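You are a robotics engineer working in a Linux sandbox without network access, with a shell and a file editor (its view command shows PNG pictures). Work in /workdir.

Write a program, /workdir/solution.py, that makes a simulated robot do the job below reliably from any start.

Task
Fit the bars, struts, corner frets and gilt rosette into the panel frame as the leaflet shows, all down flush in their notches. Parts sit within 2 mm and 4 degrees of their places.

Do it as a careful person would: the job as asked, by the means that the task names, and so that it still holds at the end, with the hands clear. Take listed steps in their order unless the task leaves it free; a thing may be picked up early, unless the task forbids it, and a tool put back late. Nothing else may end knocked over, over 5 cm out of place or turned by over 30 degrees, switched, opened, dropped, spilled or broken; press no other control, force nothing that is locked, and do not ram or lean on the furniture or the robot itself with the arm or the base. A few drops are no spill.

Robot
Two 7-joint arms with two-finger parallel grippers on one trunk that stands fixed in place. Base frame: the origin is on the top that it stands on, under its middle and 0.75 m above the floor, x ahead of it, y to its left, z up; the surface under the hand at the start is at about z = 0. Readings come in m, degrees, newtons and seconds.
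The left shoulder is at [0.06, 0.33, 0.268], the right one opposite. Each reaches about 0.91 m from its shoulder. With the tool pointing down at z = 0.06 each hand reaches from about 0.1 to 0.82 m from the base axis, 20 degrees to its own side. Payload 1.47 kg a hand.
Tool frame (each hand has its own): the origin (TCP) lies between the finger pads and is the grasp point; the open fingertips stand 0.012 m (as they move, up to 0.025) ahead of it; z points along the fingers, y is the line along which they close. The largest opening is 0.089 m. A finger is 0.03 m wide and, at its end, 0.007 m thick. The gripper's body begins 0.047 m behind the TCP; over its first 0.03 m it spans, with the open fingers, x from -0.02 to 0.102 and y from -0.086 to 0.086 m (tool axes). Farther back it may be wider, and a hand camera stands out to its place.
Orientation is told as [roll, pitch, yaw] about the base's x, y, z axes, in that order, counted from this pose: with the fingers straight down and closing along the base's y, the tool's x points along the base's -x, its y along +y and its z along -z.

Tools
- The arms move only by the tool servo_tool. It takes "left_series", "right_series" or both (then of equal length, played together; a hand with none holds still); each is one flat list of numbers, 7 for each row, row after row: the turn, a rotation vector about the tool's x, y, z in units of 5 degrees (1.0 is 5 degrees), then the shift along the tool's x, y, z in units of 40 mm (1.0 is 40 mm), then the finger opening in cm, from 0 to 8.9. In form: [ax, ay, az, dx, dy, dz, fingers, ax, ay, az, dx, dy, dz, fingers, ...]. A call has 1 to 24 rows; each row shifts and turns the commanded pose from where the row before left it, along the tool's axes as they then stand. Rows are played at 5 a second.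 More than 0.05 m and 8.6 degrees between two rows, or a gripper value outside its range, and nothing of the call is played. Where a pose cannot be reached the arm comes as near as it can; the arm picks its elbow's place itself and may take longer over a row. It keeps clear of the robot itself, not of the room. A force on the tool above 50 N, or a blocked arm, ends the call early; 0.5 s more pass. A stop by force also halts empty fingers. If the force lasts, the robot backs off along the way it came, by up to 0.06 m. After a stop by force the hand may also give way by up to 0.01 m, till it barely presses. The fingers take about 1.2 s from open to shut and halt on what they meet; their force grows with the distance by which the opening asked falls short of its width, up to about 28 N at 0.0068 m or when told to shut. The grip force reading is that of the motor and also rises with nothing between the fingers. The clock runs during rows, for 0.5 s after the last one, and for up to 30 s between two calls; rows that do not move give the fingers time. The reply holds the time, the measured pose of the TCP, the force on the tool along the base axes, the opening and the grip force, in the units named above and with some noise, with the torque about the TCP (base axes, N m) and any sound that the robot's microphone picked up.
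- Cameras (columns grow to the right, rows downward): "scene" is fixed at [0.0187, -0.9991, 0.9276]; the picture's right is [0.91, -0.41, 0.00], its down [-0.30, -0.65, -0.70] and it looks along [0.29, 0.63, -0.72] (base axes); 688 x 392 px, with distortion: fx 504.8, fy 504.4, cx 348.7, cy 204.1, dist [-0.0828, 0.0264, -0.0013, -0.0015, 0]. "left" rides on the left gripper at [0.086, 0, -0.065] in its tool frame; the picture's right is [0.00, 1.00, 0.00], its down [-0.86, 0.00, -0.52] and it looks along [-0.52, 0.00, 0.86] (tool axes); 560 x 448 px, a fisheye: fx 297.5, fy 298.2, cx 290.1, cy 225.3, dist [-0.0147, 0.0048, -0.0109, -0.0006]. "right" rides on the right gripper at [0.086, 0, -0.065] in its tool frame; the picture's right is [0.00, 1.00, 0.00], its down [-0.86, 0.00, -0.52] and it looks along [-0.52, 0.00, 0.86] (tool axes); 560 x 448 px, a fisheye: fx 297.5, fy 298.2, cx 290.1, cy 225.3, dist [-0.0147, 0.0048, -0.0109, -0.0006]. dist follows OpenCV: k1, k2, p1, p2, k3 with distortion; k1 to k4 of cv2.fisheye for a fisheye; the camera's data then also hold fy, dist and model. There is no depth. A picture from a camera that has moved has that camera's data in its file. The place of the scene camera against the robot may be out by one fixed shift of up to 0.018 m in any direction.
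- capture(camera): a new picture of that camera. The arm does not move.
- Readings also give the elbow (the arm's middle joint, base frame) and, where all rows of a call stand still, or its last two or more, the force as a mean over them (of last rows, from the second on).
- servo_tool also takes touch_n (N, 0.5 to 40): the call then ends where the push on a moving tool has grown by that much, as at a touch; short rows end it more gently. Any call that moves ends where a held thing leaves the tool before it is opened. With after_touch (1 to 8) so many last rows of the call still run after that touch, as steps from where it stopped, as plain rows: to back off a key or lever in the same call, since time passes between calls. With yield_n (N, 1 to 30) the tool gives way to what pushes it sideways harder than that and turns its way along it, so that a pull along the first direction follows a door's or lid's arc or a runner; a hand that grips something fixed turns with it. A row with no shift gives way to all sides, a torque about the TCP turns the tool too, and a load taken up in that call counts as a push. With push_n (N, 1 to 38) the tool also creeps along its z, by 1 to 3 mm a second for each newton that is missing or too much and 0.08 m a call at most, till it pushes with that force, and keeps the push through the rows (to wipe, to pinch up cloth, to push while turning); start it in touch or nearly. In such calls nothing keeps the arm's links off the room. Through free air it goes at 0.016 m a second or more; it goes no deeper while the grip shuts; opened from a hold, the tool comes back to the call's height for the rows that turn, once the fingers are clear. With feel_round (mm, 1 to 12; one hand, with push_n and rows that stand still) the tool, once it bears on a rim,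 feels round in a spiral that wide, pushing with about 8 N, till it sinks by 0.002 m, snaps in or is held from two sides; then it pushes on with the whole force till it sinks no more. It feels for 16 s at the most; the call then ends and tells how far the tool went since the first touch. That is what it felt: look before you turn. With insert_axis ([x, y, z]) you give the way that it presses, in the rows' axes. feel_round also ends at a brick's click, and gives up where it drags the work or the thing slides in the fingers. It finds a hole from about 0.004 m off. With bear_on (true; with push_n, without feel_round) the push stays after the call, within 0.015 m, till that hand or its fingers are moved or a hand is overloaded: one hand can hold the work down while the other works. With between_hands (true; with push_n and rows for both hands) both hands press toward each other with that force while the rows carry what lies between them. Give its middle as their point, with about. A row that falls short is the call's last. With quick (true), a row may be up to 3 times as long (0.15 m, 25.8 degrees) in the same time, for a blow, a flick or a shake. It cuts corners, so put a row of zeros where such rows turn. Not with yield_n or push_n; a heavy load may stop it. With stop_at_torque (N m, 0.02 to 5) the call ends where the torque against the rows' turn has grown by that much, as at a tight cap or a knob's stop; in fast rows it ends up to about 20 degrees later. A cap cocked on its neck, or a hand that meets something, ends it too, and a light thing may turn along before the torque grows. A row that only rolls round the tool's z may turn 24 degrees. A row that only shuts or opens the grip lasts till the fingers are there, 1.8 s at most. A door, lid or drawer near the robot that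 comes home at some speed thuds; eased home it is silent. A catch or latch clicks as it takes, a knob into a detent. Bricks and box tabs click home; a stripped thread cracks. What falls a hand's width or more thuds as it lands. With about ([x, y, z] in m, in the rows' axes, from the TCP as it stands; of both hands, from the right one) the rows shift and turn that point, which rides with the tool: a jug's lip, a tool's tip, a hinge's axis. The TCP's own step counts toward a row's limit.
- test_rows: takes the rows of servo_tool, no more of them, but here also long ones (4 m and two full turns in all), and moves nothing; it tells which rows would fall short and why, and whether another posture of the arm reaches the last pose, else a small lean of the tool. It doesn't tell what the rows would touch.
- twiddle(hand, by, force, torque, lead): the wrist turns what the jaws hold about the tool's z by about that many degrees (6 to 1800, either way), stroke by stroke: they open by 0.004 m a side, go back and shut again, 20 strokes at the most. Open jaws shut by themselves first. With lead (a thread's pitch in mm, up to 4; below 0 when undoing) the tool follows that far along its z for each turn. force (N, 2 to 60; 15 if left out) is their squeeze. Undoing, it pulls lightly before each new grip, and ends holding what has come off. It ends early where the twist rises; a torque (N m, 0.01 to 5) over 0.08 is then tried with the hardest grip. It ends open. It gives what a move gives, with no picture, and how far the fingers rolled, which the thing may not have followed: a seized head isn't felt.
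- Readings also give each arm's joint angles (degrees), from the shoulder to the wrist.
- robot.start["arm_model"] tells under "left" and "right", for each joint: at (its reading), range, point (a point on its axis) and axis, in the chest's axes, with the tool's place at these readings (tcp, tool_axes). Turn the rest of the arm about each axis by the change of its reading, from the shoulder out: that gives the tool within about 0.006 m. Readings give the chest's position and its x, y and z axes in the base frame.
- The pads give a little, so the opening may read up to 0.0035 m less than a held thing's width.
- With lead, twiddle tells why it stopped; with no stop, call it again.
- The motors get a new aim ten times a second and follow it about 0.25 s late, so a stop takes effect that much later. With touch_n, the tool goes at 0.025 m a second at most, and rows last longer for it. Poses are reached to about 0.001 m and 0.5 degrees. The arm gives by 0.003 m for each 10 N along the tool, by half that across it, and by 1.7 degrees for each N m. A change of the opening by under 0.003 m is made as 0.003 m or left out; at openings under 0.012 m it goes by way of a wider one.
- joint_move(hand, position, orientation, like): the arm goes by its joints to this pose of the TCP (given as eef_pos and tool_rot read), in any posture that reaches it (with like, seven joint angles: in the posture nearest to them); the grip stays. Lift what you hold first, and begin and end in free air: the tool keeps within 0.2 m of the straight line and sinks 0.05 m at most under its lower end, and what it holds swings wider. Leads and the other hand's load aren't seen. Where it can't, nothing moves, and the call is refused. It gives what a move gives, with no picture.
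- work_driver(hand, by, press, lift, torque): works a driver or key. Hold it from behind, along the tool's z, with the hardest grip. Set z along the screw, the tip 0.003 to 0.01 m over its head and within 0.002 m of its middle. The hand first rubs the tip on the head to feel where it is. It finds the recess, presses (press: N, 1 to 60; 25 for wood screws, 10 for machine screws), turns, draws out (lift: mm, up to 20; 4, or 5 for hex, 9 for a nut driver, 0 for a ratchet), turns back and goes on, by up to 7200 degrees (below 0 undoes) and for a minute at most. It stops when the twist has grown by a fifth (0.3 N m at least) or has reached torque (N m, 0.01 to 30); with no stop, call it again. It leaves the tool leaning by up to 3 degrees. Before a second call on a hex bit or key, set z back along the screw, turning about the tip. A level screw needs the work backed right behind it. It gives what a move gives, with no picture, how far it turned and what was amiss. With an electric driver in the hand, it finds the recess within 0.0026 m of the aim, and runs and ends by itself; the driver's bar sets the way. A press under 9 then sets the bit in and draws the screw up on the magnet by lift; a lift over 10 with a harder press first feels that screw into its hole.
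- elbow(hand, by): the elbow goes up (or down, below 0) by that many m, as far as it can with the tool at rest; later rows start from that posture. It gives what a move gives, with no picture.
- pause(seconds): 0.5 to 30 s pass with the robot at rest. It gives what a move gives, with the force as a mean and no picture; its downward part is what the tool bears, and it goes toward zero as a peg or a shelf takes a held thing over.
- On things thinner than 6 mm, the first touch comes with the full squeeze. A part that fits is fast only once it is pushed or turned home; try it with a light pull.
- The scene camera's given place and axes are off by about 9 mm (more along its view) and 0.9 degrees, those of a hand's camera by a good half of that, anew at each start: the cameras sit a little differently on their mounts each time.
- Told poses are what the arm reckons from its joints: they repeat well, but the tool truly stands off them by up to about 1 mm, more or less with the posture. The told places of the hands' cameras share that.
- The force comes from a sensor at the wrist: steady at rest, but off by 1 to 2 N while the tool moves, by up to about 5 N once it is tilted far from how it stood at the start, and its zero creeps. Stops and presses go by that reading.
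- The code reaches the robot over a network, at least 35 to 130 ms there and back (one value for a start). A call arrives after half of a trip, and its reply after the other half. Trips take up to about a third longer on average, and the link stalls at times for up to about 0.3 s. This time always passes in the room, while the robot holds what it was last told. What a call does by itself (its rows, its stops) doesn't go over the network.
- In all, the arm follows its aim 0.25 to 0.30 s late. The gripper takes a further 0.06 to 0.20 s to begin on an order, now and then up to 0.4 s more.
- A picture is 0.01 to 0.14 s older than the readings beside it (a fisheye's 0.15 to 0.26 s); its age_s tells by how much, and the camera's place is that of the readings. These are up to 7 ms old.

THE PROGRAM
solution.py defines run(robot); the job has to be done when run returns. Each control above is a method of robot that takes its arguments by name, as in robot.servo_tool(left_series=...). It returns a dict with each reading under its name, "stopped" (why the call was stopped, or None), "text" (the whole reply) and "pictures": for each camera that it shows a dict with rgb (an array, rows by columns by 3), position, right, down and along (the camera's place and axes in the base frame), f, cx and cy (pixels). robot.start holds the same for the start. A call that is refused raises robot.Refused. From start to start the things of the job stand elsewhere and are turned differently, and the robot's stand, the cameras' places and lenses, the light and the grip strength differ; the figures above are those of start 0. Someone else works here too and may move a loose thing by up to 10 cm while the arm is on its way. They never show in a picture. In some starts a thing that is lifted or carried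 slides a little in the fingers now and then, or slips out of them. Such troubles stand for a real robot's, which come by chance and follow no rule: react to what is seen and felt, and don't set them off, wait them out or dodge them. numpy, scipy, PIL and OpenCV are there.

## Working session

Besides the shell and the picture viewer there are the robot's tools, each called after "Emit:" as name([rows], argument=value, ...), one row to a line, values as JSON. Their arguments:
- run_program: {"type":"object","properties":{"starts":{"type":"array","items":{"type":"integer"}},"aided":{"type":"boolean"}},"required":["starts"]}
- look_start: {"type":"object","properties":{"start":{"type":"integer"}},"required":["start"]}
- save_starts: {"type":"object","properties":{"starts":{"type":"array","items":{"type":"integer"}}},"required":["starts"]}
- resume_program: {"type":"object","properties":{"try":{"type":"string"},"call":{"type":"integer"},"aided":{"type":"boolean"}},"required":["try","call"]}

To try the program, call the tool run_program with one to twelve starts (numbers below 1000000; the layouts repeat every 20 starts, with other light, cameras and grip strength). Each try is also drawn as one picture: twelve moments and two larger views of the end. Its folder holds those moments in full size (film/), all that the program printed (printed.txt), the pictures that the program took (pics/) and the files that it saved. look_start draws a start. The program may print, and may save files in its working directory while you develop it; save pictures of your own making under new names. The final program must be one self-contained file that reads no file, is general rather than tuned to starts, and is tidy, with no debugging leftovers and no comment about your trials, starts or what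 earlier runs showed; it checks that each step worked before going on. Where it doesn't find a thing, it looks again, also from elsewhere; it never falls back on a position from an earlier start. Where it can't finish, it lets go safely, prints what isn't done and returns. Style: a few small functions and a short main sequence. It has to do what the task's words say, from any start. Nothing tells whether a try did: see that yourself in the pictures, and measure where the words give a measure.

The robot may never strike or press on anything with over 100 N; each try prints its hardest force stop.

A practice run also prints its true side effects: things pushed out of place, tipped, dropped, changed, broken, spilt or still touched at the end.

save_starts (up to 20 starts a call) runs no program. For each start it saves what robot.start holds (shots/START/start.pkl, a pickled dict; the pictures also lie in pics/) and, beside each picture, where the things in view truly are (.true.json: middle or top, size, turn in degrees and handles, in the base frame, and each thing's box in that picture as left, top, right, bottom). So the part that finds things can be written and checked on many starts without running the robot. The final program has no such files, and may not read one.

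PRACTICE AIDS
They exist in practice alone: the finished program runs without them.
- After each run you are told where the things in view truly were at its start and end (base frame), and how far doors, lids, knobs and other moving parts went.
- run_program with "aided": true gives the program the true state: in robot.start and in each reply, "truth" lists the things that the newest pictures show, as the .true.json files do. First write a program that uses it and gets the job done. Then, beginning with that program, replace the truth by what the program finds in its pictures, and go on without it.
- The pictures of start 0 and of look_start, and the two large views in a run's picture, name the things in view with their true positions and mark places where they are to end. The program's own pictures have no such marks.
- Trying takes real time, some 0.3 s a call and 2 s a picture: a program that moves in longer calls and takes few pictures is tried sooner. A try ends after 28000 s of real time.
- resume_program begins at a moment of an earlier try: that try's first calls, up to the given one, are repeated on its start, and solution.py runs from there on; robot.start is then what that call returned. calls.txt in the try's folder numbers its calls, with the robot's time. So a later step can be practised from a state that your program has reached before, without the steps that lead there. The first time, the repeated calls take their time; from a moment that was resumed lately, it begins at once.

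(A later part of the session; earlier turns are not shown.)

Emit:
run_program(starts=[0,2,3,7,8,12,14,18,19])

```text
start 0: the program ran to its end; ended at 103 s after 60 calls; force stops 0; side effects: none; picture: runs/005_start0/film.png
truly, at the start (base frame, m): notched bar middle [0.348, 0.109, 0.021], turned 0.0 degrees; notched bar middle [0.385, 0.228, 0.021], turned -10.0 degrees; bridging bar middle [0.338, 0.159, 0.021], turned -1.0 degrees; bridging bar middle [0.358, 0.259, 0.021], turned 0.0 degrees; short strut middle [0.443, -0.256, 0.021], turned 2.0 degrees; short strut middle [0.397, -0.433, 0.021], turned 169.0 degrees; short strut middle [0.447, -0.323, 0.021], turned 88.0 degrees; short strut middle [0.443, -0.406, 0.021], turned -2.0 degrees; corner fret middle [0.225, -0.291, 0.021], turned -50.0 degrees; corner fret middle [0.368, -0.339, 0.021], turned 28.0 degrees; corner fret middle [0.312, -0.438, 0.021], turned 104.0 degrees; corner fret middle [0.523, -0.348, 0.009], turned -42.0 degrees; gilt rosette middle [0.203, -0.437, 0.028], turned -82.0 degrees; lattice panel leaflet middle [0.621, -0.08, 0.133], turned -88.0 degrees; panel frame middle [0.338, -0.076, 0.023], turned -90.0 degrees; green work board middle [0.338, -0.076, 0.006], turned -90.0 degrees
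truly, at the end (base frame, m): notched bar middle [0.348, 0.109, 0.021], turned 0.0 degrees; notched bar middle [0.385, 0.228, 0.021], turned -10.0 degrees; bridging bar middle [0.338, 0.159, 0.021], turned -1.0 degrees; bridging bar middle [0.358, 0.259, 0.021], turned 0.0 degrees; short strut middle [0.443, -0.256, 0.021], turned 2.0 degrees; short strut middle [0.397, -0.433, 0.021], turned 169.0 degrees; short strut middle [0.447, -0.323, 0.021], turned 88.0 degrees; short strut middle [0.443, -0.406, 0.021], turned -2.0 degrees; corner fret middle [0.225, -0.291, 0.021], turned -50.0 degrees; corner fret middle [0.368, -0.339, 0.021], turned 28.0 degrees; corner fret middle [0.312, -0.438, 0.021], turned 104.0 degrees; corner fret middle [0.523, -0.348, 0.009], turned -42.0 degrees; gilt rosette middle [0.203, -0.437, 0.028], turned -82.0 degrees; paper cup middle [0.24, -0.62, 0.075], turned -105.0 degrees; sip flap middle [0.338, -0.638, 0.018], turned to 0.0 degrees (shut 0.0, open 184.0); cup lid middle [0.365, -0.645, 0.009], turned -105.0 degrees
truly, parts that move: sip flap turns from 0 (shut) to 184 (open) degrees: 0 at the start, 0 to 0 on the way, 0 at the end
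left mount [3.32 0.97 2.54] [ 0.43  0.23 -0.51] frame [338.58 -76.21  25.02] 0.11924037116455784 [np.float64(0.66), np.float64(0.65), np.float64(0.72), np.float64(0.66), np.float64(0.74), np.float64(0.76), np.float64(0.64)]
[ 34.5 -26.3  -2.4 149.2   9.3  52.  -63. ] [-0.01  0.38  0.55] [ 86.82  -0.58 -64.5 ]
[ 13.  -34.5  27.9 154.4   8.8  45.3  32.8] [-0.07  0.34  0.54] [ 86.97   0.55 -64.52]
[  7.9 -35.4  13.  156.1   5.4  48.9  15.9] [-0.07  0.34  0.54] [ 86.78   0.46 -64.22]
[  0.6 -51.7  32.6 160.   12.   63.2  68.4] [-0.14  0.3   0.48] [ 85.97   0.65 -64.69]
[-17.5 -35.1  47.2 144.1  17.2  66.4 105.5] [-0.06  0.25  0.53] [ 86.08   0.32 -64.33]
[-43.6 -21.   63.8 129.9  12.5  73.7 146.6] [0.03 0.24 0.55] [ 85.89  -0.06 -64.6 ]
right mount [-0.73 -0.71  1.43] [-0.29 -0.01 -0.12] frame [337.44 -75.46  25.55] 0.35834892548208147 [np.float64(0.61), np.float64(0.68), np.float64(0.75), np.float64(0.65), np.float64(0.72), np.float64(0.7), np.float64(0.67)]
[ -12.7  -38.4   15.1  154.9   21.3   64.2 -100.7] [-0.08 -0.29  0.53] [ 86.84   0.5  -65.68]
[-27.2 -61.9  38.2 163.7  39.2  61.2 -19.1] [-0.14 -0.19  0.44] [ 86.71  -0.53 -65.46]
[-42.5 -43.8  30.8 156.8  29.5  56.1 -33.4] [-0.05 -0.2   0.51] [ 86.58  -0.57 -65.73]
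[-44.9 -74.8  40.  167.   34.5  70.2  14.2] [-0.11 -0.11  0.38] [ 86.59  -0.38 -65.59]
[-57.2 -65.7  53.7 151.7  39.5  78.4  56.3] [-0.04 -0.09  0.42] [ 86.27  -0.48 -65.5 ]
[-82.2 -64.   67.4 134.9  41.5  87.   94.3] [ 0.07 -0.07  0.41] [ 85.89  -0.11 -65.43]

start 2: the program ran to its end; ended at 107 s after 60 calls; force stops 0; side effects: none; picture: runs/005_start2/film.png
truly, at the start (base frame, m): notched bar middle [0.398, 0.159, 0.021], turned 0.0 degrees; notched bar middle [0.398, 0.259, 0.021], turned 1.0 degrees; bridging bar middle [0.35, 0.218, 0.021], turned 178.0 degrees; bridging bar middle [0.408, 0.309, 0.021], turned 0.0 degrees; short strut middle [0.497, -0.207, 0.021], turned 168.0 degrees; short strut middle [0.486, -0.386, 0.021], turned 152.0 degrees; short strut middle [0.455, -0.286, 0.021], turned 104.0 degrees; short strut middle [0.493, -0.356, 0.021], turned -2.0 degrees; corner fret middle [0.388, -0.216, 0.021], turned -90.0 degrees; corner fret middle [0.369, -0.325, 0.021], turned 159.0 degrees; corner fret middle [0.291, -0.384, 0.021], turned -83.0 degrees; corner fret middle [0.318, -0.216, 0.021], turned 90.0 degrees; gilt rosette middle [0.298, -0.316, 0.028], turned -87.0 degrees; panel frame middle [0.388, -0.026, 0.023], turned -90.0 degrees; green work board middle [0.388, -0.026, 0.006], turned -90.0 degrees; lattice panel leaflet middle [0.66, -0.04, 0.133], turned -90.0 degrees
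truly, at the end (base frame, m): notched bar middle [0.398, 0.159, 0.021], turned 0.0 degrees; notched bar middle [0.398, 0.259, 0.021], turned 1.0 degrees; bridging bar middle [0.35, 0.218, 0.021], turned 178.0 degrees; bridging bar middle [0.408, 0.309, 0.021], turned 0.0 degrees; short strut middle [0.497, -0.207, 0.021], turned 168.0 degrees; short strut middle [0.486, -0.386, 0.021], turned 152.0 degrees; short strut middle [0.455, -0.286, 0.021], turned 104.0 degrees; short strut middle [0.493, -0.356, 0.021], turned -2.0 degrees; corner fret middle [0.388, -0.216, 0.021], turned -90.0 degrees; corner fret middle [0.369, -0.325, 0.021], turned 159.0 degrees; corner fret middle [0.291, -0.384, 0.021], turned -83.0 degrees; corner fret middle [0.318, -0.216, 0.021], turned 90.0 degrees; gilt rosette middle [0.298, -0.316, 0.028], turned -87.0 degrees; paper cup middle [0.29, -0.57, 0.075], turned -105.0 degrees; sip flap middle [0.388, -0.588, 0.018], turned to 0.0 degrees (shut 0.0, open 184.0); cup lid middle [0.415, -0.595, 0.009], turned -105.0 degrees
truly, parts that move: sip flap turns from 0 (shut) to 184 (open) degrees: 0 at the start, 0 to 0 on the way, 0 at the end
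left mount [ 1.96 -6.54  0.28] [ 0.1  -0.06  0.55] frame [386.32 -25.2   25.36] 0.00918752651462465 [np.float64(0.61), np.float64(0.57), np.float64(0.71), np.float64(0.61), np.float64(0.69), np.float64(0.68), np.float64(0.62)]
[ 23.1 -21.6  -2.6 145.1  10.6  53.4 -75.5] [0.01 0.36 0.56] [ 86.49   0.27 -64.74]
[  3.9 -31.2  24.5 153.4   8.8  42.4  20.9] [-0.05  0.32  0.54] [ 85.77  -0.19 -64.86]
[ -2.1 -27.4  11.4 150.9   5.1  45.8   5.3] [-0.03  0.32  0.55] [ 85.87  -0.47 -64.56]
[-11.5 -45.6  30.3 158.6   9.5  56.   57.4] [-0.11  0.27  0.5 ] [ 86.25  -0.5  -64.16]
[-27.7 -29.2  47.  141.6  12.7  62.7  98.7] [-0.02  0.24  0.54] [ 86.38  -0.57 -64.65]
[-50.4  -9.2  64.8 125.1   0.5  71.4 147.9] [0.08 0.28 0.56] [ 86.69  -0.17 -64.6 ]
right mount [-4.15 -2.01  4.12] [ 0.12 -0.1  -0.19] frame [387.78 -26.22  25.49] 0.11866334588543692 [np.float64(0.62), np.float64(0.65), np.float64(0.7), np.float64(0.65), np.float64(0.7), np.float64(0.7), np.float64(0.64)]
[-114.1   37.9  130.5  146.3  -22.    58.2  -56.8] [ 0.03 -0.49  0.52] [ 86.09  -0.23 -65.32]
[-133.7   36.6  154.2  156.   -28.9   46.9   41. ] [-0.02 -0.44  0.53] [ 86.21   0.62 -65.21]
[-137.2   35.1  140.2  149.7  -29.6   51.7   23.8] [-0.02 -0.45  0.53] [ 86.22   0.21 -65.49]
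[-140.1   47.6  153.2  158.7  -37.8   65.4   86.4] [-0.07 -0.47  0.5 ] [ 86.51   0.29 -65.3 ]
[-133.7   26.1  151.2  144.   -23.7   64.8  121.6] [ 0.02 -0.41  0.55] [ 86.5    0.13 -65.06]
[-133.5    6.4  144.7  126.7  -12.4   71.7  151.8] [ 0.09 -0.34  0.56] [ 86.83   0.15 -65.04]

start 3: the program ran to its end; ended at 104 s after 60 calls; force stops 0; side effects: none; picture: runs/005_start3/film.png
truly, at the start (base frame, m): notched bar middle [0.348, 0.059, 0.021], turned 0.0 degrees; notched bar middle [0.348, 0.159, 0.021], turned 1.0 degrees; bridging bar middle [0.287, 0.126, 0.021], turned -9.0 degrees; bridging bar middle [0.358, 0.209, 0.021], turned 0.0 degrees; short strut middle [0.443, -0.306, 0.021], turned 2.0 degrees; short strut middle [0.443, -0.356, 0.021], turned -2.0 degrees; short strut middle [0.351, -0.345, 0.021], turned -119.0 degrees; short strut middle [0.416, -0.438, 0.021], turned -35.0 degrees; corner fret middle [0.384, -0.539, 0.017], turned -46.0 degrees; corner fret middle [0.347, -0.447, 0.021], turned 88.0 degrees; corner fret middle [0.512, -0.485, 0.016], turned 156.0 degrees; corner fret middle [0.258, -0.305, 0.021], turned 136.0 degrees; gilt rosette middle [0.233, -0.422, 0.028], turned -83.0 degrees; lattice panel leaflet middle [0.623, -0.106, 0.133], turned -91.0 degrees; panel frame middle [0.338, -0.126, 0.023], turned -90.0 degrees; green work board middle [0.338, -0.126, 0.006], turned -90.0 degrees
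truly, at the end (base frame, m): notched bar middle [0.348, 0.059, 0.021], turned 0.0 degrees; notched bar middle [0.348, 0.159, 0.021], turned 1.0 degrees; bridging bar middle [0.287, 0.126, 0.021], turned -9.0 degrees; bridging bar middle [0.358, 0.209, 0.021], turned 0.0 degrees; short strut middle [0.443, -0.306, 0.021], turned 2.0 degrees; short strut middle [0.443, -0.356, 0.021], turned -2.0 degrees; short strut middle [0.351, -0.345, 0.021], turned -119.0 degrees; short strut middle [0.416, -0.438, 0.021], turned -35.0 degrees; corner fret middle [0.384, -0.539, 0.017], turned -46.0 degrees; corner fret middle [0.347, -0.447, 0.021], turned 88.0 degrees; corner fret middle [0.512, -0.485, 0.016], turned 156.0 degrees; corner fret middle [0.258, -0.305, 0.021], turned 136.0 degrees; gilt rosette middle [0.233, -0.422, 0.028], turned -83.0 degrees; paper cup middle [0.24, -0.67, 0.075], turned -105.0 degrees; panel frame middle [0.338, -0.126, 0.023], turned -90.0 degrees; green work board middle [0.338, -0.126, 0.006], turned -90.0 degrees
truly, parts that move: sip flap turns from 0 (shut) to 184 (open) degrees: 0 at the start, 0 to 0 on the way, 0 at the end
left mount [ 7.03  4.46 -4.82] [-0.16  0.27  0.02] frame [ 337.69 -125.09   24.48] -0.0976917354750423 [np.float64(0.54), np.float64(0.51), np.float64(0.6), np.float64(0.54), np.float64(0.62), np.float64(0.58), np.float64(0.55)]
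[ 24.9 -20.8  13.2 144.6  16.5  50.4 -62.3] [0.   0.34 0.56] [ 86.72  -0.55 -64.66]
[  6.9 -29.4  39.4 148.3  10.8  44.8  36.9] [-0.05  0.31  0.54] [ 86.89   0.38 -64.62]
[  4.8 -31.8  23.5 152.3  10.6  48.6  19.6] [-0.05  0.32  0.54] [ 86.7    0.22 -64.42]
[ -2.1 -48.3  42.3 154.9  17.   62.9  72. ] [-0.13  0.29  0.49] [ 86.2    0.35 -64.65]
[-23.8 -33.   57.9 137.8  20.7  68.1 109.2] [-0.05  0.23  0.53] [ 85.95   0.21 -64.62]
[-53.4 -26.1  77.2 124.9  19.4  76.3 146.8] [0.03 0.2  0.54] [ 85.8   -0.19 -64.87]
right mount [-2.29  1.33  4.96] [-0.35  0.7  -0.64] frame [ 338.23 -124.27   25.04] 0.4482926651732921 [np.float64(0.58), np.float64(0.57), np.float64(0.65), np.float64(0.61), np.float64(0.65), np.float64(0.65), np.float64(0.57)]
[-110.4   78.6  123.1  150.   -48.6   88.8  -45.6] [ 0.   -0.61  0.35] [ 86.6    0.13 -65.41]
[-133.5   67.2  139.2  164.   -47.    67.7   38. ] [-0.09 -0.54  0.42] [ 86.64  -0.02 -65.42]
[-135.    63.2  125.7  152.2  -51.2   71.4   23. ] [-0.09 -0.53  0.43] [ 87.09  -0.13 -65.38]
[-152.    69.2  144.5  164.8  -47.7   76.6   71.5] [-0.15 -0.48  0.41] [ 86.7   -0.51 -65.47]
[-142.9   44.2  146.2  153.4  -34.8   71.6  114.4] [-0.06 -0.46  0.51] [ 86.26  -0.22 -65.46]
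[-143.8   19.9  143.1  137.2  -23.1   72.   146.5] [ 0.03 -0.39  0.56] [ 86.33  -0.22 -65.38]

start 7: the program ran to its end; ended at 114 s after 61 calls; force stops 0; side effects: none; picture: runs/005_start7/film.png
truly, at the start (base frame, m): notched bar middle [0.398, 0.109, 0.021], turned 0.0 degrees; notched bar middle [0.425, 0.239, 0.021], turned 176.0 degrees; bridging bar middle [0.388, 0.159, 0.021], turned -1.0 degrees; bridging bar middle [0.408, 0.259, 0.021], turned 0.0 degrees; short strut middle [0.455, -0.261, 0.021], turned 177.0 degrees; short strut middle [0.493, -0.306, 0.021], turned -2.0 degrees; short strut middle [0.533, -0.361, 0.021], turned 61.0 degrees; short strut middle [0.457, -0.43, 0.021], turned -5.0 degrees; corner fret middle [0.388, -0.266, 0.021], turned -90.0 degrees; corner fret middle [0.392, -0.314, 0.021], turned 10.0 degrees; corner fret middle [0.314, -0.47, 0.02], turned 39.0 degrees; corner fret middle [0.318, -0.266, 0.021], turned 90.0 degrees; gilt rosette middle [0.233, -0.319, 0.028], turned -102.0 degrees; panel frame middle [0.388, -0.076, 0.023], turned -90.0 degrees; green work board middle [0.388, -0.076, 0.006], turned -90.0 degrees; lattice panel leaflet middle [0.669, -0.106, 0.133], turned -90.0 degrees
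truly, at the end (base frame, m): notched bar middle [0.398, 0.109, 0.021], turned 0.0 degrees; notched bar middle [0.425, 0.239, 0.021], turned 176.0 degrees; bridging bar middle [0.388, 0.159, 0.021], turned -1.0 degrees; bridging bar middle [0.408, 0.259, 0.021], turned 0.0 degrees; short strut middle [0.455, -0.261, 0.021], turned 177.0 degrees; short strut middle [0.493, -0.306, 0.021], turned -2.0 degrees; short strut middle [0.533, -0.361, 0.021], turned 61.0 degrees; short strut middle [0.457, -0.43, 0.021], turned -5.0 degrees; corner fret middle [0.388, -0.266, 0.021], turned -90.0 degrees; corner fret middle [0.392, -0.314, 0.021], turned 10.0 degrees; corner fret middle [0.314, -0.47, 0.02], turned 39.0 degrees; corner fret middle [0.318, -0.266, 0.021], turned 90.0 degrees; gilt rosette middle [0.233, -0.319, 0.028], turned -102.0 degrees; paper cup middle [0.29, -0.62, 0.075], turned -105.0 degrees; sip flap middle [0.388, -0.638, 0.018], turned to 0.0 degrees (shut 0.0, open 184.0); cup lid middle [0.415, -0.645, 0.009], turned -105.0 degrees
truly, parts that move: sip flap turns from 0 (shut) to 184 (open) degrees: 0 at the start, 0 to 0 on the way, 0 at the end
left mount [-5.15 -2.97 11.78] [ 0.41 -0.08 -0.24] frame [388.29 -76.44  25.51] 0.09536370808834975 [np.float64(0.64), np.float64(0.67), np.float64(0.71), np.float64(0.63), np.float64(0.71), np.float64(0.73), np.float64(0.66)]
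[ 18.9 -17.4   8.6 141.6  14.8  51.7 -71.4] [0.02 0.34 0.56] [ 86.74  -0.58 -64.76]
[  1.6 -26.3  33.7 148.3   8.7  41.5  28.2] [-0.03  0.3   0.55] [ 86.89  -0.02 -64.27]
[ -2.5 -24.8  19.9 148.1   7.4  46.1  11.7] [-0.02  0.31  0.56] [ 86.83   0.32 -64.23]
[ -9.4 -41.6  36.8 154.2  11.2  56.6  65.6] [-0.1   0.27  0.52] [ 86.62   0.73 -64.39]
[-28.1 -24.8  54.1 136.3  11.9  63.8 106.8] [-0.    0.25  0.55] [ 86.31   0.55 -64.64]
[-52.   -1.   74.5 121.   -5.   72.8 159.5] [0.11 0.31 0.56] [ 85.91   0.01 -64.72]
right mount [ 0.46  0.41 -5.99] [-0.3   0.11 -0.17] frame [388.06 -75.95  25.57] 0.29160232796498253 [np.float64(0.6), np.float64(0.66), np.float64(0.71), np.float64(0.66), np.float64(0.69), np.float64(0.71), np.float64(0.6)]
[-98.   68.6 117.7 143.4 -49.4  80.5 -40.9] [ 0.07 -0.6   0.4 ] [ 86.55   0.35 -65.35]
[-118.7   52.6  133.6  155.7  -48.9   60.1   47.4] [-0.01 -0.53  0.48] [ 86.86  -0.68 -65.47]
[-120.7   53.5  121.6  146.3  -50.6   66.2   31.5] [-0.01 -0.54  0.46] [ 86.33  -0.69 -65.48]
[-139.4   53.5  143.4  158.4  -45.8   69.2   82.3] [-0.08 -0.49  0.48] [ 86.38   0.05 -65.09]
[-134.3   30.5  144.7  145.3  -29.3   66.1  117.8] [ 0.   -0.43  0.54] [ 86.04   0.18 -65.48]
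[-135.3    8.6  140.1  128.3  -15.9   70.5  147.5] [ 0.08 -0.36  0.56] [ 86.13   0.31 -65.28]

start 8: the program ran to its end; ended at 105 s after 60 calls; force stops 0; side effects: none; picture: runs/005_start8/film.png
truly, at the start (base frame, m): notched bar middle [0.348, 0.109, 0.021], turned 0.0 degrees; notched bar middle [0.348, 0.209, 0.021], turned 1.0 degrees; bridging bar middle [0.338, 0.159, 0.021], turned -1.0 degrees; bridging bar middle [0.358, 0.259, 0.021], turned 0.0 degrees; short strut middle [0.443, -0.256, 0.021], turned 2.0 degrees; short strut middle [0.443, -0.306, 0.021], turned -2.0 degrees; short strut middle [0.422, -0.374, 0.021], turned 136.0 degrees; short strut middle [0.484, -0.403, 0.021], turned -80.0 degrees; corner fret middle [0.324, -0.243, 0.021], turned 51.0 degrees; corner fret middle [0.338, -0.346, 0.021], turned 180.0 degrees; corner fret middle [0.338, -0.421, 0.021], turned 0.0 degrees; corner fret middle [0.257, -0.326, 0.021], turned 41.0 degrees; gilt rosette middle [0.246, -0.489, 0.023], turned 107.0 degrees; paper cup middle [0.24, -0.62, 0.075], turned -105.0 degrees; sip flap middle [0.338, -0.638, 0.018], turned to 0.0 degrees (shut 0.0, open 184.0); lattice panel leaflet middle [0.623, -0.087, 0.133], turned -89.0 degrees
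truly, at the end (base frame, m): notched bar middle [0.348, 0.109, 0.021], turned 0.0 degrees; notched bar middle [0.348, 0.209, 0.021], turned 1.0 degrees; bridging bar middle [0.338, 0.159, 0.021], turned -1.0 degrees; bridging bar middle [0.358, 0.259, 0.021], turned 0.0 degrees; short strut middle [0.443, -0.256, 0.021], turned 2.0 degrees; short strut middle [0.443, -0.306, 0.021], turned -2.0 degrees; short strut middle [0.422, -0.374, 0.021], turned 136.0 degrees; short strut middle [0.484, -0.403, 0.021], turned -80.0 degrees; corner fret middle [0.324, -0.243, 0.021], turned 51.0 degrees; corner fret middle [0.338, -0.346, 0.021], turned 180.0 degrees; corner fret middle [0.338, -0.421, 0.021], turned 0.0 degrees; corner fret middle [0.257, -0.326, 0.021], turned 41.0 degrees; gilt rosette middle [0.246, -0.489, 0.023], turned 107.0 degrees; paper cup middle [0.24, -0.62, 0.075], turned -105.0 degrees; sip flap middle [0.338, -0.638, 0.018], turned to 0.0 degrees (shut 0.0, open 184.0); cup lid middle [0.365, -0.645, 0.009], turned -105.0 degrees
truly, parts that move: sip flap turns from 0 (shut) to 184 (open) degrees: 0 at the start, 0 to 0 on the way, 0 at the end
left mount [-1.01 -0.44 -3.2 ] [ 0.18 -0.13 -0.6 ] frame [337.18 -76.18  24.91] 0.005077078445662125 [np.float64(0.61), np.float64(0.6), np.float64(0.72), np.float64(0.62), np.float64(0.69), np.float64(0.68), np.float64(0.6)]
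[ 25.3 -26.4   6.4 149.   14.3  53.1 -67. ] [-0.02  0.36  0.55] [ 86.03   0.45 -64.26]
[  5.4 -37.8  35.7 154.6  16.3  46.1  27. ] [-0.09  0.31  0.53] [ 85.77  -0.14 -64.55]
[  0.  -36.5  20.1 155.7  11.9  50.1  10.4] [-0.07  0.31  0.53] [ 85.82  -0.1  -64.67]
[ -5.5 -55.9  38.1 160.2  18.5  64.5  62.6] [-0.15  0.28  0.47] [ 86.26  -0.21 -64.47]
[-26.7 -41.6  54.6 143.2  24.6  69.7  99. ] [-0.07  0.22  0.51] [ 86.34  -0.67 -64.6 ]
[-54.6 -33.3  71.  129.2  23.2  77.5 136.3] [0.02 0.18 0.52] [ 86.9   -0.19 -64.52]
right mount [3.27 2.44 0.16] [ 0.01  0.35 -0.39] frame [337.31 -77.03  25.69] 0.22994847727268902 [np.float64(0.54), np.float64(0.61), np.float64(0.7), np.float64(0.58), np.float64(0.69), np.float64(0.65), np.float64(0.6)]
[ -13.   -38.7   14.8  155.1   21.7   64.4 -101.3] [-0.08 -0.28  0.53] [ 86.57   0.2  -65.27]
[-27.9 -62.5  38.4 163.8  39.5  61.5 -19.6] [-0.14 -0.19  0.44] [ 86.6    0.18 -65.67]
[-42.7 -44.2  30.9 157.   29.7  56.1 -33.5] [-0.05 -0.19  0.51] [ 86.74   0.43 -65.14]
[-45.4 -74.7  39.7 166.9  34.4  70.3  13.5] [-0.11 -0.11  0.38] [ 86.73   0.25 -65.47]
[-57.8 -66.3  54.  151.7  39.7  78.7  56.2] [-0.04 -0.09  0.41] [ 86.62   0.11 -65.42]
[-83.  -64.3  67.4 134.5  41.5  87.8  93.7] [ 0.08 -0.07  0.41] [ 87.04  -0.01 -65.3 ]

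start 12: the program ran to its end; ended at 108 s after 61 calls; force stops 0; side effects: none; picture: runs/005_start12/film.png
truly, at the start (base frame, m): notched bar middle [0.348, 0.209, 0.021], turned 0.0 degrees; notched bar middle [0.348, 0.309, 0.021], turned 1.0 degrees; bridging bar middle [0.338, 0.259, 0.021], turned -1.0 degrees; bridging bar middle [0.362, 0.378, 0.021], turned -177.0 degrees; short strut middle [0.443, -0.156, 0.021], turned 2.0 degrees; short strut middle [0.443, -0.206, 0.021], turned -2.0 degrees; short strut middle [0.37, -0.316, 0.021], turned 59.0 degrees; short strut middle [0.435, -0.344, 0.021], turned 103.0 degrees; corner fret middle [0.153, -0.094, 0.013], turned 107.0 degrees; corner fret middle [0.338, -0.246, 0.021], turned 180.0 degrees; corner fret middle [0.263, -0.351, 0.021], turned -25.0 degrees; corner fret middle [0.319, -0.134, 0.021], turned -21.0 degrees; gilt rosette middle [0.186, -0.246, 0.028], turned 60.0 degrees; lattice panel leaflet middle [0.623, 0.008, 0.133], turned -89.0 degrees; panel frame middle [0.338, 0.024, 0.023], turned -90.0 degrees; green work board middle [0.338, 0.024, 0.006], turned -90.0 degrees
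truly, at the end (base frame, m): notched bar middle [0.348, 0.209, 0.021], turned 0.0 degrees; notched bar middle [0.348, 0.309, 0.021], turned 1.0 degrees; bridging bar middle [0.338, 0.259, 0.021], turned -1.0 degrees; bridging bar middle [0.362, 0.378, 0.021], turned -177.0 degrees; short strut middle [0.443, -0.156, 0.021], turned 2.0 degrees; short strut middle [0.443, -0.206, 0.021], turned -2.0 degrees; short strut middle [0.37, -0.316, 0.021], turned 59.0 degrees; short strut middle [0.435, -0.344, 0.021], turned 103.0 degrees; corner fret middle [0.153, -0.094, 0.013], turned 107.0 degrees; corner fret middle [0.338, -0.246, 0.021], turned 180.0 degrees; corner fret middle [0.263, -0.351, 0.021], turned -25.0 degrees; corner fret middle [0.319, -0.134, 0.021], turned -21.0 degrees; gilt rosette middle [0.186, -0.246, 0.028], turned 60.0 degrees; paper cup middle [0.24, -0.52, 0.075], turned -105.0 degrees; sip flap middle [0.338, -0.538, 0.018], turned to 0.0 degrees (shut 0.0, open 184.0); cup lid middle [0.365, -0.545, 0.009], turned -105.0 degrees
truly, parts that move: sip flap turns from 0 (shut) to 184 (open) degrees: 0 at the start, 0 to 0 on the way, 0 at the end
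left mount [4.49 8.96 3.97] [-0.79 -1.65  2.4 ] frame [323.21  26.19  25.48] -3.065191131120242 [np.float64(0.52), np.float64(0.31), np.float64(0.51), np.float64(0.37), np.float64(0.33), np.float64(0.31), np.float64(0.34)]
[ 25.7 -36.9 -10.9 155.4   3.8  58.6 -78.4] [-0.06  0.4   0.53] [ 87.48  -0.39 -63.44]
[  4.8 -49.6  19.8 164.4  13.8  49.5   9.3] [-0.13  0.33  0.49] [ 88.01  -0.28 -63.67]
[ -5.1 -39.2   5.8 158.8   5.5  50.3  -6.6] [-0.08  0.31  0.53] [ 88.01  -0.13 -63.68]
[-14.3 -63.6  24.5 168.   12.5  62.9  41.3] [-0.17  0.25  0.44] [ 87.98   0.1  -63.49]
[-29.1 -46.8  42.2 152.3  21.1  67.4  81.2] [-0.09  0.21  0.5 ] [ 87.98   0.36 -63.52]
[-56.5 -34.4  61.  136.3  18.8  73.5 121.8] [0.02 0.18 0.52] [ 87.79   0.57 -63.73]
right mount [ 0.29  4.07 -2.91] [-0.09  0.   -0.08] frame [337.46  23.18  25.42] -0.017434844879411764 [np.float64(0.65), np.float64(0.75), np.float64(0.79), np.float64(0.74), np.float64(0.77), np.float64(0.75), np.float64(0.72)]
[-88.9  63.8 123.  149.7 -45.5  72.9 -24.9] [ 0.11 -0.58  0.42] [ 86.89  -0.07 -65.28]
[-108.9   46.5  145.7  157.4  -41.6   59.    64.1] [ 0.03 -0.51  0.5 ] [ 86.51  -0.4  -65.32]
[-117.8   54.6  134.4  155.1  -44.5   66.1   46.3] [-0.01 -0.54  0.47] [ 86.34  -0.53 -65.43]
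[-129.4   55.4  158.7  162.8  -34.3   73.6   99.3] [-0.06 -0.51  0.48] [ 86.26  -0.16 -65.65]
[-123.    33.   152.8  148.2  -24.    69.5  134.3] [ 0.02 -0.44  0.54] [ 86.09   0.27 -65.63]
[-127.7   14.6  148.3  133.7  -13.9   73.6  163.1] [ 0.06 -0.37  0.56] [ 86.59   0.61 -65.5 ]

start 14: the program ran to its end; ended at 115 s after 61 calls; force stops 0; side effects: none; picture: runs/005_start14/film.png
truly, at the start (base frame, m): notched bar middle [0.398, 0.159, 0.021], turned 0.0 degrees; notched bar middle [0.398, 0.259, 0.021], turned 1.0 degrees; bridging bar middle [0.388, 0.209, 0.021], turned -1.0 degrees; bridging bar middle [0.408, 0.309, 0.021], turned 0.0 degrees; short strut middle [0.493, -0.206, 0.021], turned 2.0 degrees; short strut middle [0.493, -0.256, 0.021], turned -2.0 degrees; short strut middle [0.507, -0.304, 0.021], turned 76.0 degrees; short strut middle [0.513, -0.393, 0.021], turned 106.0 degrees; corner fret middle [0.361, -0.423, 0.018], turned 88.0 degrees; corner fret middle [0.403, -0.297, 0.021], turned 6.0 degrees; corner fret middle [0.447, -0.444, 0.009], turned 171.0 degrees; corner fret middle [0.318, -0.216, 0.021], turned 90.0 degrees; gilt rosette middle [0.264, -0.337, 0.028], turned 11.0 degrees; panel frame middle [0.388, -0.026, 0.023], turned -90.0 degrees; green work board middle [0.388, -0.026, 0.006], turned -90.0 degrees; lattice panel leaflet middle [0.665, -0.076, 0.133], turned -90.0 degrees
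truly, at the end (base frame, m): notched bar middle [0.398, 0.159, 0.021], turned 0.0 degrees; notched bar middle [0.398, 0.259, 0.021], turned 1.0 degrees; bridging bar middle [0.388, 0.209, 0.021], turned -1.0 degrees; bridging bar middle [0.408, 0.309, 0.021], turned 0.0 degrees; short strut middle [0.493, -0.206, 0.021], turned 2.0 degrees; short strut middle [0.493, -0.256, 0.021], turned -2.0 degrees; short strut middle [0.507, -0.304, 0.021], turned 76.0 degrees; short strut middle [0.513, -0.393, 0.021], turned 106.0 degrees; corner fret middle [0.361, -0.423, 0.018], turned 88.0 degrees; corner fret middle [0.403, -0.297, 0.021], turned 6.0 degrees; corner fret middle [0.447, -0.444, 0.009], turned 171.0 degrees; corner fret middle [0.318, -0.216, 0.021], turned 90.0 degrees; gilt rosette middle [0.264, -0.337, 0.028], turned 11.0 degrees; paper cup middle [0.29, -0.57, 0.075], turned -105.0 degrees; sip flap middle [0.388, -0.588, 0.018], turned to 0.0 degrees (shut 0.0, open 184.0); cup lid middle [0.415, -0.595, 0.009], turned -105.0 degrees
truly, parts that move: sip flap turns from 0 (shut) to 184 (open) degrees: 0 at the start, 0 to 0 on the way, 0 at the end
left mount [ 3.27 -4.23 11.43] [ 0.17  0.22 -0.89] frame [387.12 -25.02  25.13] 0.5517688469066022 [np.float64(0.72), np.float64(0.68), np.float64(0.79), np.float64(0.7), np.float64(0.79), np.float64(0.78), np.float64(0.72)]
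[ 13.7 -21.6   6.6 145.   14.6  54.2 -77.9] [0.   0.34 0.56] [ 86.17   0.21 -64.44]
[ -3.9 -33.7  32.4 153.2  15.5  43.4  16.3] [-0.06  0.29  0.54] [ 86.06  -0.55 -64.63]
[-10.3 -28.4  19.1 150.8  10.6  46.7   1.1] [-0.03  0.3   0.55] [ 85.58   0.12 -64.93]
[-17.6 -49.2  36.5 158.7  16.3  57.4  52.8] [-0.12  0.24  0.49] [ 86.53  -0.35 -64.61]
[-37.  -36.   54.5 141.5  20.8  64.8  92.1] [-0.03  0.21  0.52] [ 87.04  -0.22 -64.57]
[-69.3 -25.6  78.4 124.6  16.2  74.1 134.3] [0.07 0.2  0.54] [ 87.01   0.4  -64.36]
right mount [-1.96 -0.4  -9.38] [-0.7  -0.27 -0.02] frame [387.79 -26.54  25.28] 0.0295385039915709 [np.float64(0.67), np.float64(0.72), np.float64(0.78), np.float64(0.72), np.float64(0.75), np.float64(0.75), np.float64(0.7)]
[-88.   69.5 116.7 142.7 -51.7  80.1 -31.2] [ 0.12 -0.59  0.39] [ 86.55  -0.12 -65.26]
[-105.4   50.6  131.2  153.2  -51.9   62.    59.1] [ 0.04 -0.54  0.48] [ 86.36  -0.09 -65.38]
[-112.    55.6  122.   147.   -52.7   68.6   41.5] [ 0.02 -0.56  0.46] [ 85.93   0.18 -65.55]
[-127.1   53.   143.1  157.4  -45.9   72.6   93.7] [-0.04 -0.51  0.48] [ 86.43   0.39 -65.06]
[-122.1   29.4  141.5  143.5  -29.5   67.5  126.8] [ 0.03 -0.44  0.54] [ 86.75   0.24 -65.84]
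[-123.7    7.9  135.2  127.   -14.2   72.   153.2] [ 0.09 -0.35  0.56] [ 86.81   0.28 -65.27]

start 18: the program ran to its end; ended at 112 s after 61 calls; force stops 0; side effects: none; picture: runs/005_start18/film.png
truly, at the start (base frame, m): notched bar middle [0.348, 0.209, 0.021], turned 0.0 degrees; notched bar middle [0.398, 0.308, 0.021], turned 10.0 degrees; bridging bar middle [0.307, 0.437, 0.009], turned -175.0 degrees; bridging bar middle [0.358, 0.359, 0.021], turned 0.0 degrees; short strut middle [0.443, -0.156, 0.021], turned 2.0 degrees; short strut middle [0.44, -0.203, 0.021], turned 21.0 degrees; short strut middle [0.379, -0.234, 0.021], turned 89.0 degrees; short strut middle [0.484, -0.258, 0.021], turned 16.0 degrees; corner fret middle [0.338, -0.166, 0.021], turned -90.0 degrees; corner fret middle [0.338, -0.246, 0.021], turned 180.0 degrees; corner fret middle [0.252, -0.232, 0.021], turned -19.0 degrees; corner fret middle [0.268, -0.166, 0.021], turned 90.0 degrees; gilt rosette middle [0.224, -0.333, 0.028], turned 49.0 degrees; lattice panel leaflet middle [0.61, 0.01, 0.133], turned -90.0 degrees; panel frame middle [0.338, 0.024, 0.023], turned -90.0 degrees; green work board middle [0.338, 0.024, 0.006], turned -90.0 degrees
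truly, at the end (base frame, m): notched bar middle [0.348, 0.209, 0.021], turned 0.0 degrees; notched bar middle [0.398, 0.308, 0.021], turned 10.0 degrees; bridging bar middle [0.307, 0.437, 0.009], turned -175.0 degrees; bridging bar middle [0.358, 0.359, 0.021], turned 0.0 degrees; short strut middle [0.443, -0.156, 0.021], turned 2.0 degrees; short strut middle [0.44, -0.203, 0.021], turned 21.0 degrees; short strut middle [0.379, -0.234, 0.021], turned 89.0 degrees; short strut middle [0.484, -0.258, 0.021], turned 16.0 degrees; corner fret middle [0.338, -0.166, 0.021], turned -90.0 degrees; corner fret middle [0.338, -0.246, 0.021], turned 180.0 degrees; corner fret middle [0.252, -0.232, 0.021], turned -19.0 degrees; corner fret middle [0.268, -0.166, 0.021], turned 90.0 degrees; gilt rosette middle [0.224, -0.333, 0.028], turned 49.0 degrees; paper cup middle [0.24, -0.52, 0.075], turned -105.0 degrees; sip flap middle [0.338, -0.538, 0.018], turned to 0.0 degrees (shut 0.0, open 184.0); cup lid middle [0.365, -0.545, 0.009], turned -105.0 degrees
truly, parts that move: sip flap turns from 0 (shut) to 184 (open) degrees: 0 at the start, 0 to 0 on the way, 0 at the end
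left mount [-1.02 -0.06  8.16] [-0.11  0.29  0.5 ] frame [338.16  24.06  25.11] 0.08373675148988229 [np.float64(0.63), np.float64(0.65), np.float64(0.75), np.float64(0.67), np.float64(0.76), np.float64(0.76), np.float64(0.65)]
[ 16.3 -35.2  -2.1 154.9  10.2  58.2 -80.7] [-0.06  0.37  0.54] [ 87.     0.08 -64.51]
[ -2.3 -50.3  27.2 163.1  20.4  50.8   7.5] [-0.13  0.3   0.49] [ 86.11   0.68 -64.64]
[-12.5 -40.5  13.2 159.2  11.6  50.9  -8.2] [-0.08  0.28  0.52] [ 85.96   0.71 -64.39]
[-19.6 -65.9  30.8 167.   18.4  65.5  40.5] [-0.17  0.22  0.43] [ 85.88   0.21 -64.54]
[-37.  -51.2  48.3 151.1  27.5  70.5  78.6] [-0.08  0.17  0.48] [ 85.85  -0.24 -64.63]
[-64.7 -43.3  65.7 135.2  27.1  77.8 116.9] [0.02 0.14 0.5 ] [ 86.14  -0.55 -64.4 ]
right mount [ 0.57  0.82 -3.51] [-0.86  0.41 -0.08] frame [338.25  24.05  25.43] 0.17923815212104008 [np.float64(0.67), np.float64(0.71), np.float64(0.79), np.float64(0.7), np.float64(0.73), np.float64(0.78), np.float64(0.69)]
[-89.3  61.7 123.1 149.3 -43.9  71.9 -26.1] [ 0.11 -0.57  0.43] [ 86.2    0.51 -65.48]
[-110.7   45.8  146.6  157.5  -40.3   57.6   62.6] [ 0.02 -0.51  0.5 ] [ 87.34  -0.06 -65.53]
[-119.1   52.7  135.6  154.9  -43.2   64.8   45.4] [-0.01 -0.53  0.48] [ 86.73  -0.38 -65.13]
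[-130.5   55.2  159.1  162.8  -33.6   72.8   97.8] [-0.06 -0.5   0.48] [ 86.63  -0.12 -65.3 ]
[-122.6   32.   152.7  147.7  -24.3   69.4  134.5] [ 0.02 -0.44  0.54] [ 86.67  -0.34 -65.4 ]
[-128.    14.7  148.5  133.9  -13.7   72.9  162.6] [ 0.06 -0.37  0.56] [ 86.46  -0.67 -65.42]

start 19: the program ran to its end; ended at 113 s after 61 calls; force stops 0; side effects: none; picture: runs/005_start19/film.png
truly, at the start (base frame, m): notched bar middle [0.398, 0.159, 0.021], turned 0.0 degrees; notched bar middle [0.398, 0.259, 0.021], turned 1.0 degrees; bridging bar middle [0.388, 0.209, 0.021], turned -1.0 degrees; bridging bar middle [0.408, 0.309, 0.021], turned 0.0 degrees; short strut middle [0.524, -0.137, 0.021], turned -90.0 degrees; short strut middle [0.493, -0.256, 0.021], turned -2.0 degrees; short strut middle [0.463, -0.283, 0.021], turned 22.0 degrees; short strut middle [0.493, -0.356, 0.021], turned -2.0 degrees; corner fret middle [0.388, -0.216, 0.021], turned -90.0 degrees; corner fret middle [0.384, -0.291, 0.021], turned 96.0 degrees; corner fret middle [0.237, -0.373, 0.021], turned -86.0 degrees; corner fret middle [0.472, -0.435, 0.008], turned -166.0 degrees; gilt rosette middle [0.293, -0.221, 0.028], turned 175.0 degrees; panel frame middle [0.388, -0.026, 0.023], turned -90.0 degrees; green work board middle [0.388, -0.026, 0.006], turned -90.0 degrees; lattice panel leaflet middle [0.669, -0.076, 0.133], turned -91.0 degrees
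truly, at the end (base frame, m): notched bar middle [0.398, 0.159, 0.021], turned 0.0 degrees; notched bar middle [0.398, 0.259, 0.021], turned 1.0 degrees; bridging bar middle [0.388, 0.209, 0.021], turned -1.0 degrees; bridging bar middle [0.408, 0.309, 0.021], turned 0.0 degrees; short strut middle [0.524, -0.137, 0.021], turned -90.0 degrees; short strut middle [0.493, -0.256, 0.021], turned -2.0 degrees; short strut middle [0.463, -0.283, 0.021], turned 22.0 degrees; short strut middle [0.493, -0.356, 0.021], turned -2.0 degrees; corner fret middle [0.388, -0.216, 0.021], turned -90.0 degrees; corner fret middle [0.384, -0.291, 0.021], turned 96.0 degrees; corner fret middle [0.237, -0.373, 0.021], turned -86.0 degrees; corner fret middle [0.472, -0.435, 0.008], turned -166.0 degrees; gilt rosette middle [0.293, -0.221, 0.028], turned 175.0 degrees; paper cup middle [0.29, -0.57, 0.075], turned -105.0 degrees; sip flap middle [0.388, -0.588, 0.018], turned to 0.0 degrees (shut 0.0, open 184.0); cup lid middle [0.415, -0.595, 0.009], turned -105.0 degrees
truly, parts that move: sip flap turns from 0 (shut) to 184 (open) degrees: 0 at the start, 0 to 0 on the way, 0 at the end
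left mount [ 1.88  1.9  -2.27] [-0.36 -0.02 -0.11] frame [387.65 -26.91  25.32] 0.18068003397923033 [np.float64(0.57), np.float64(0.56), np.float64(0.65), np.float64(0.61), np.float64(0.66), np.float64(0.67), np.float64(0.62)]
[ 13.1 -21.6   7.3 145.   14.9  53.7 -78.4] [0.   0.34 0.56] [ 86.92   0.16 -64.49]
[ -4.2 -33.   32.7 152.8  15.7  43.3  15.9] [-0.06  0.29  0.54] [ 86.44   0.42 -64.68]
[-10.6 -28.1  19.9 150.5  10.7  46.5   1.3] [-0.03  0.29  0.55] [ 86.29   0.62 -64.54]
[-18.2 -48.1  36.6 157.9  16.1  57.1  52.1] [-0.11  0.24  0.49] [ 85.72   0.46 -64.75]
[-37.1 -35.4  54.8 141.1  20.6  64.7  92.3] [-0.03  0.21  0.52] [ 85.84   0.18 -64.53]
[-70.4 -26.8  79.3 124.2  17.1  74.3 133.6] [0.07 0.2  0.53] [ 85.67  -0.28 -64.51]
right mount [-1.63  3.5   2.39] [-0.02  0.21 -0.29] frame [388.55 -26.34  25.29] 0.247386908136432 [np.float64(0.54), np.float64(0.57), np.float64(0.61), np.float64(0.62), np.float64(0.65), np.float64(0.65), np.float64(0.59)]
[-93.6  59.6 117.8 143.5 -44.8  72.5 -37.7] [ 0.09 -0.57  0.44] [ 86.53   0.42 -65.63]
[-116.4   43.3  139.   154.3  -42.9   54.4   51.6] [ 0.01 -0.5   0.51] [ 86.82  -0.07 -65.34]
[-120.3   45.4  126.6  147.7  -43.8   60.2   34.5] [ 0.   -0.51  0.5 ] [ 86.63   0.02 -65.38]
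[-136.7   48.8  149.9  158.5  -40.3   66.5   88. ] [-0.06 -0.48  0.49] [ 86.65  -0.35 -65.4 ]
[-134.5   25.2  152.4  143.5  -23.3   64.9  121.4] [ 0.02 -0.41  0.55] [ 86.62  -0.83 -65.57]
[-132.4    6.3  143.4  126.8  -12.5   71.5  151.6] [ 0.09 -0.34  0.56] [ 86.21  -0.63 -65.73]
```

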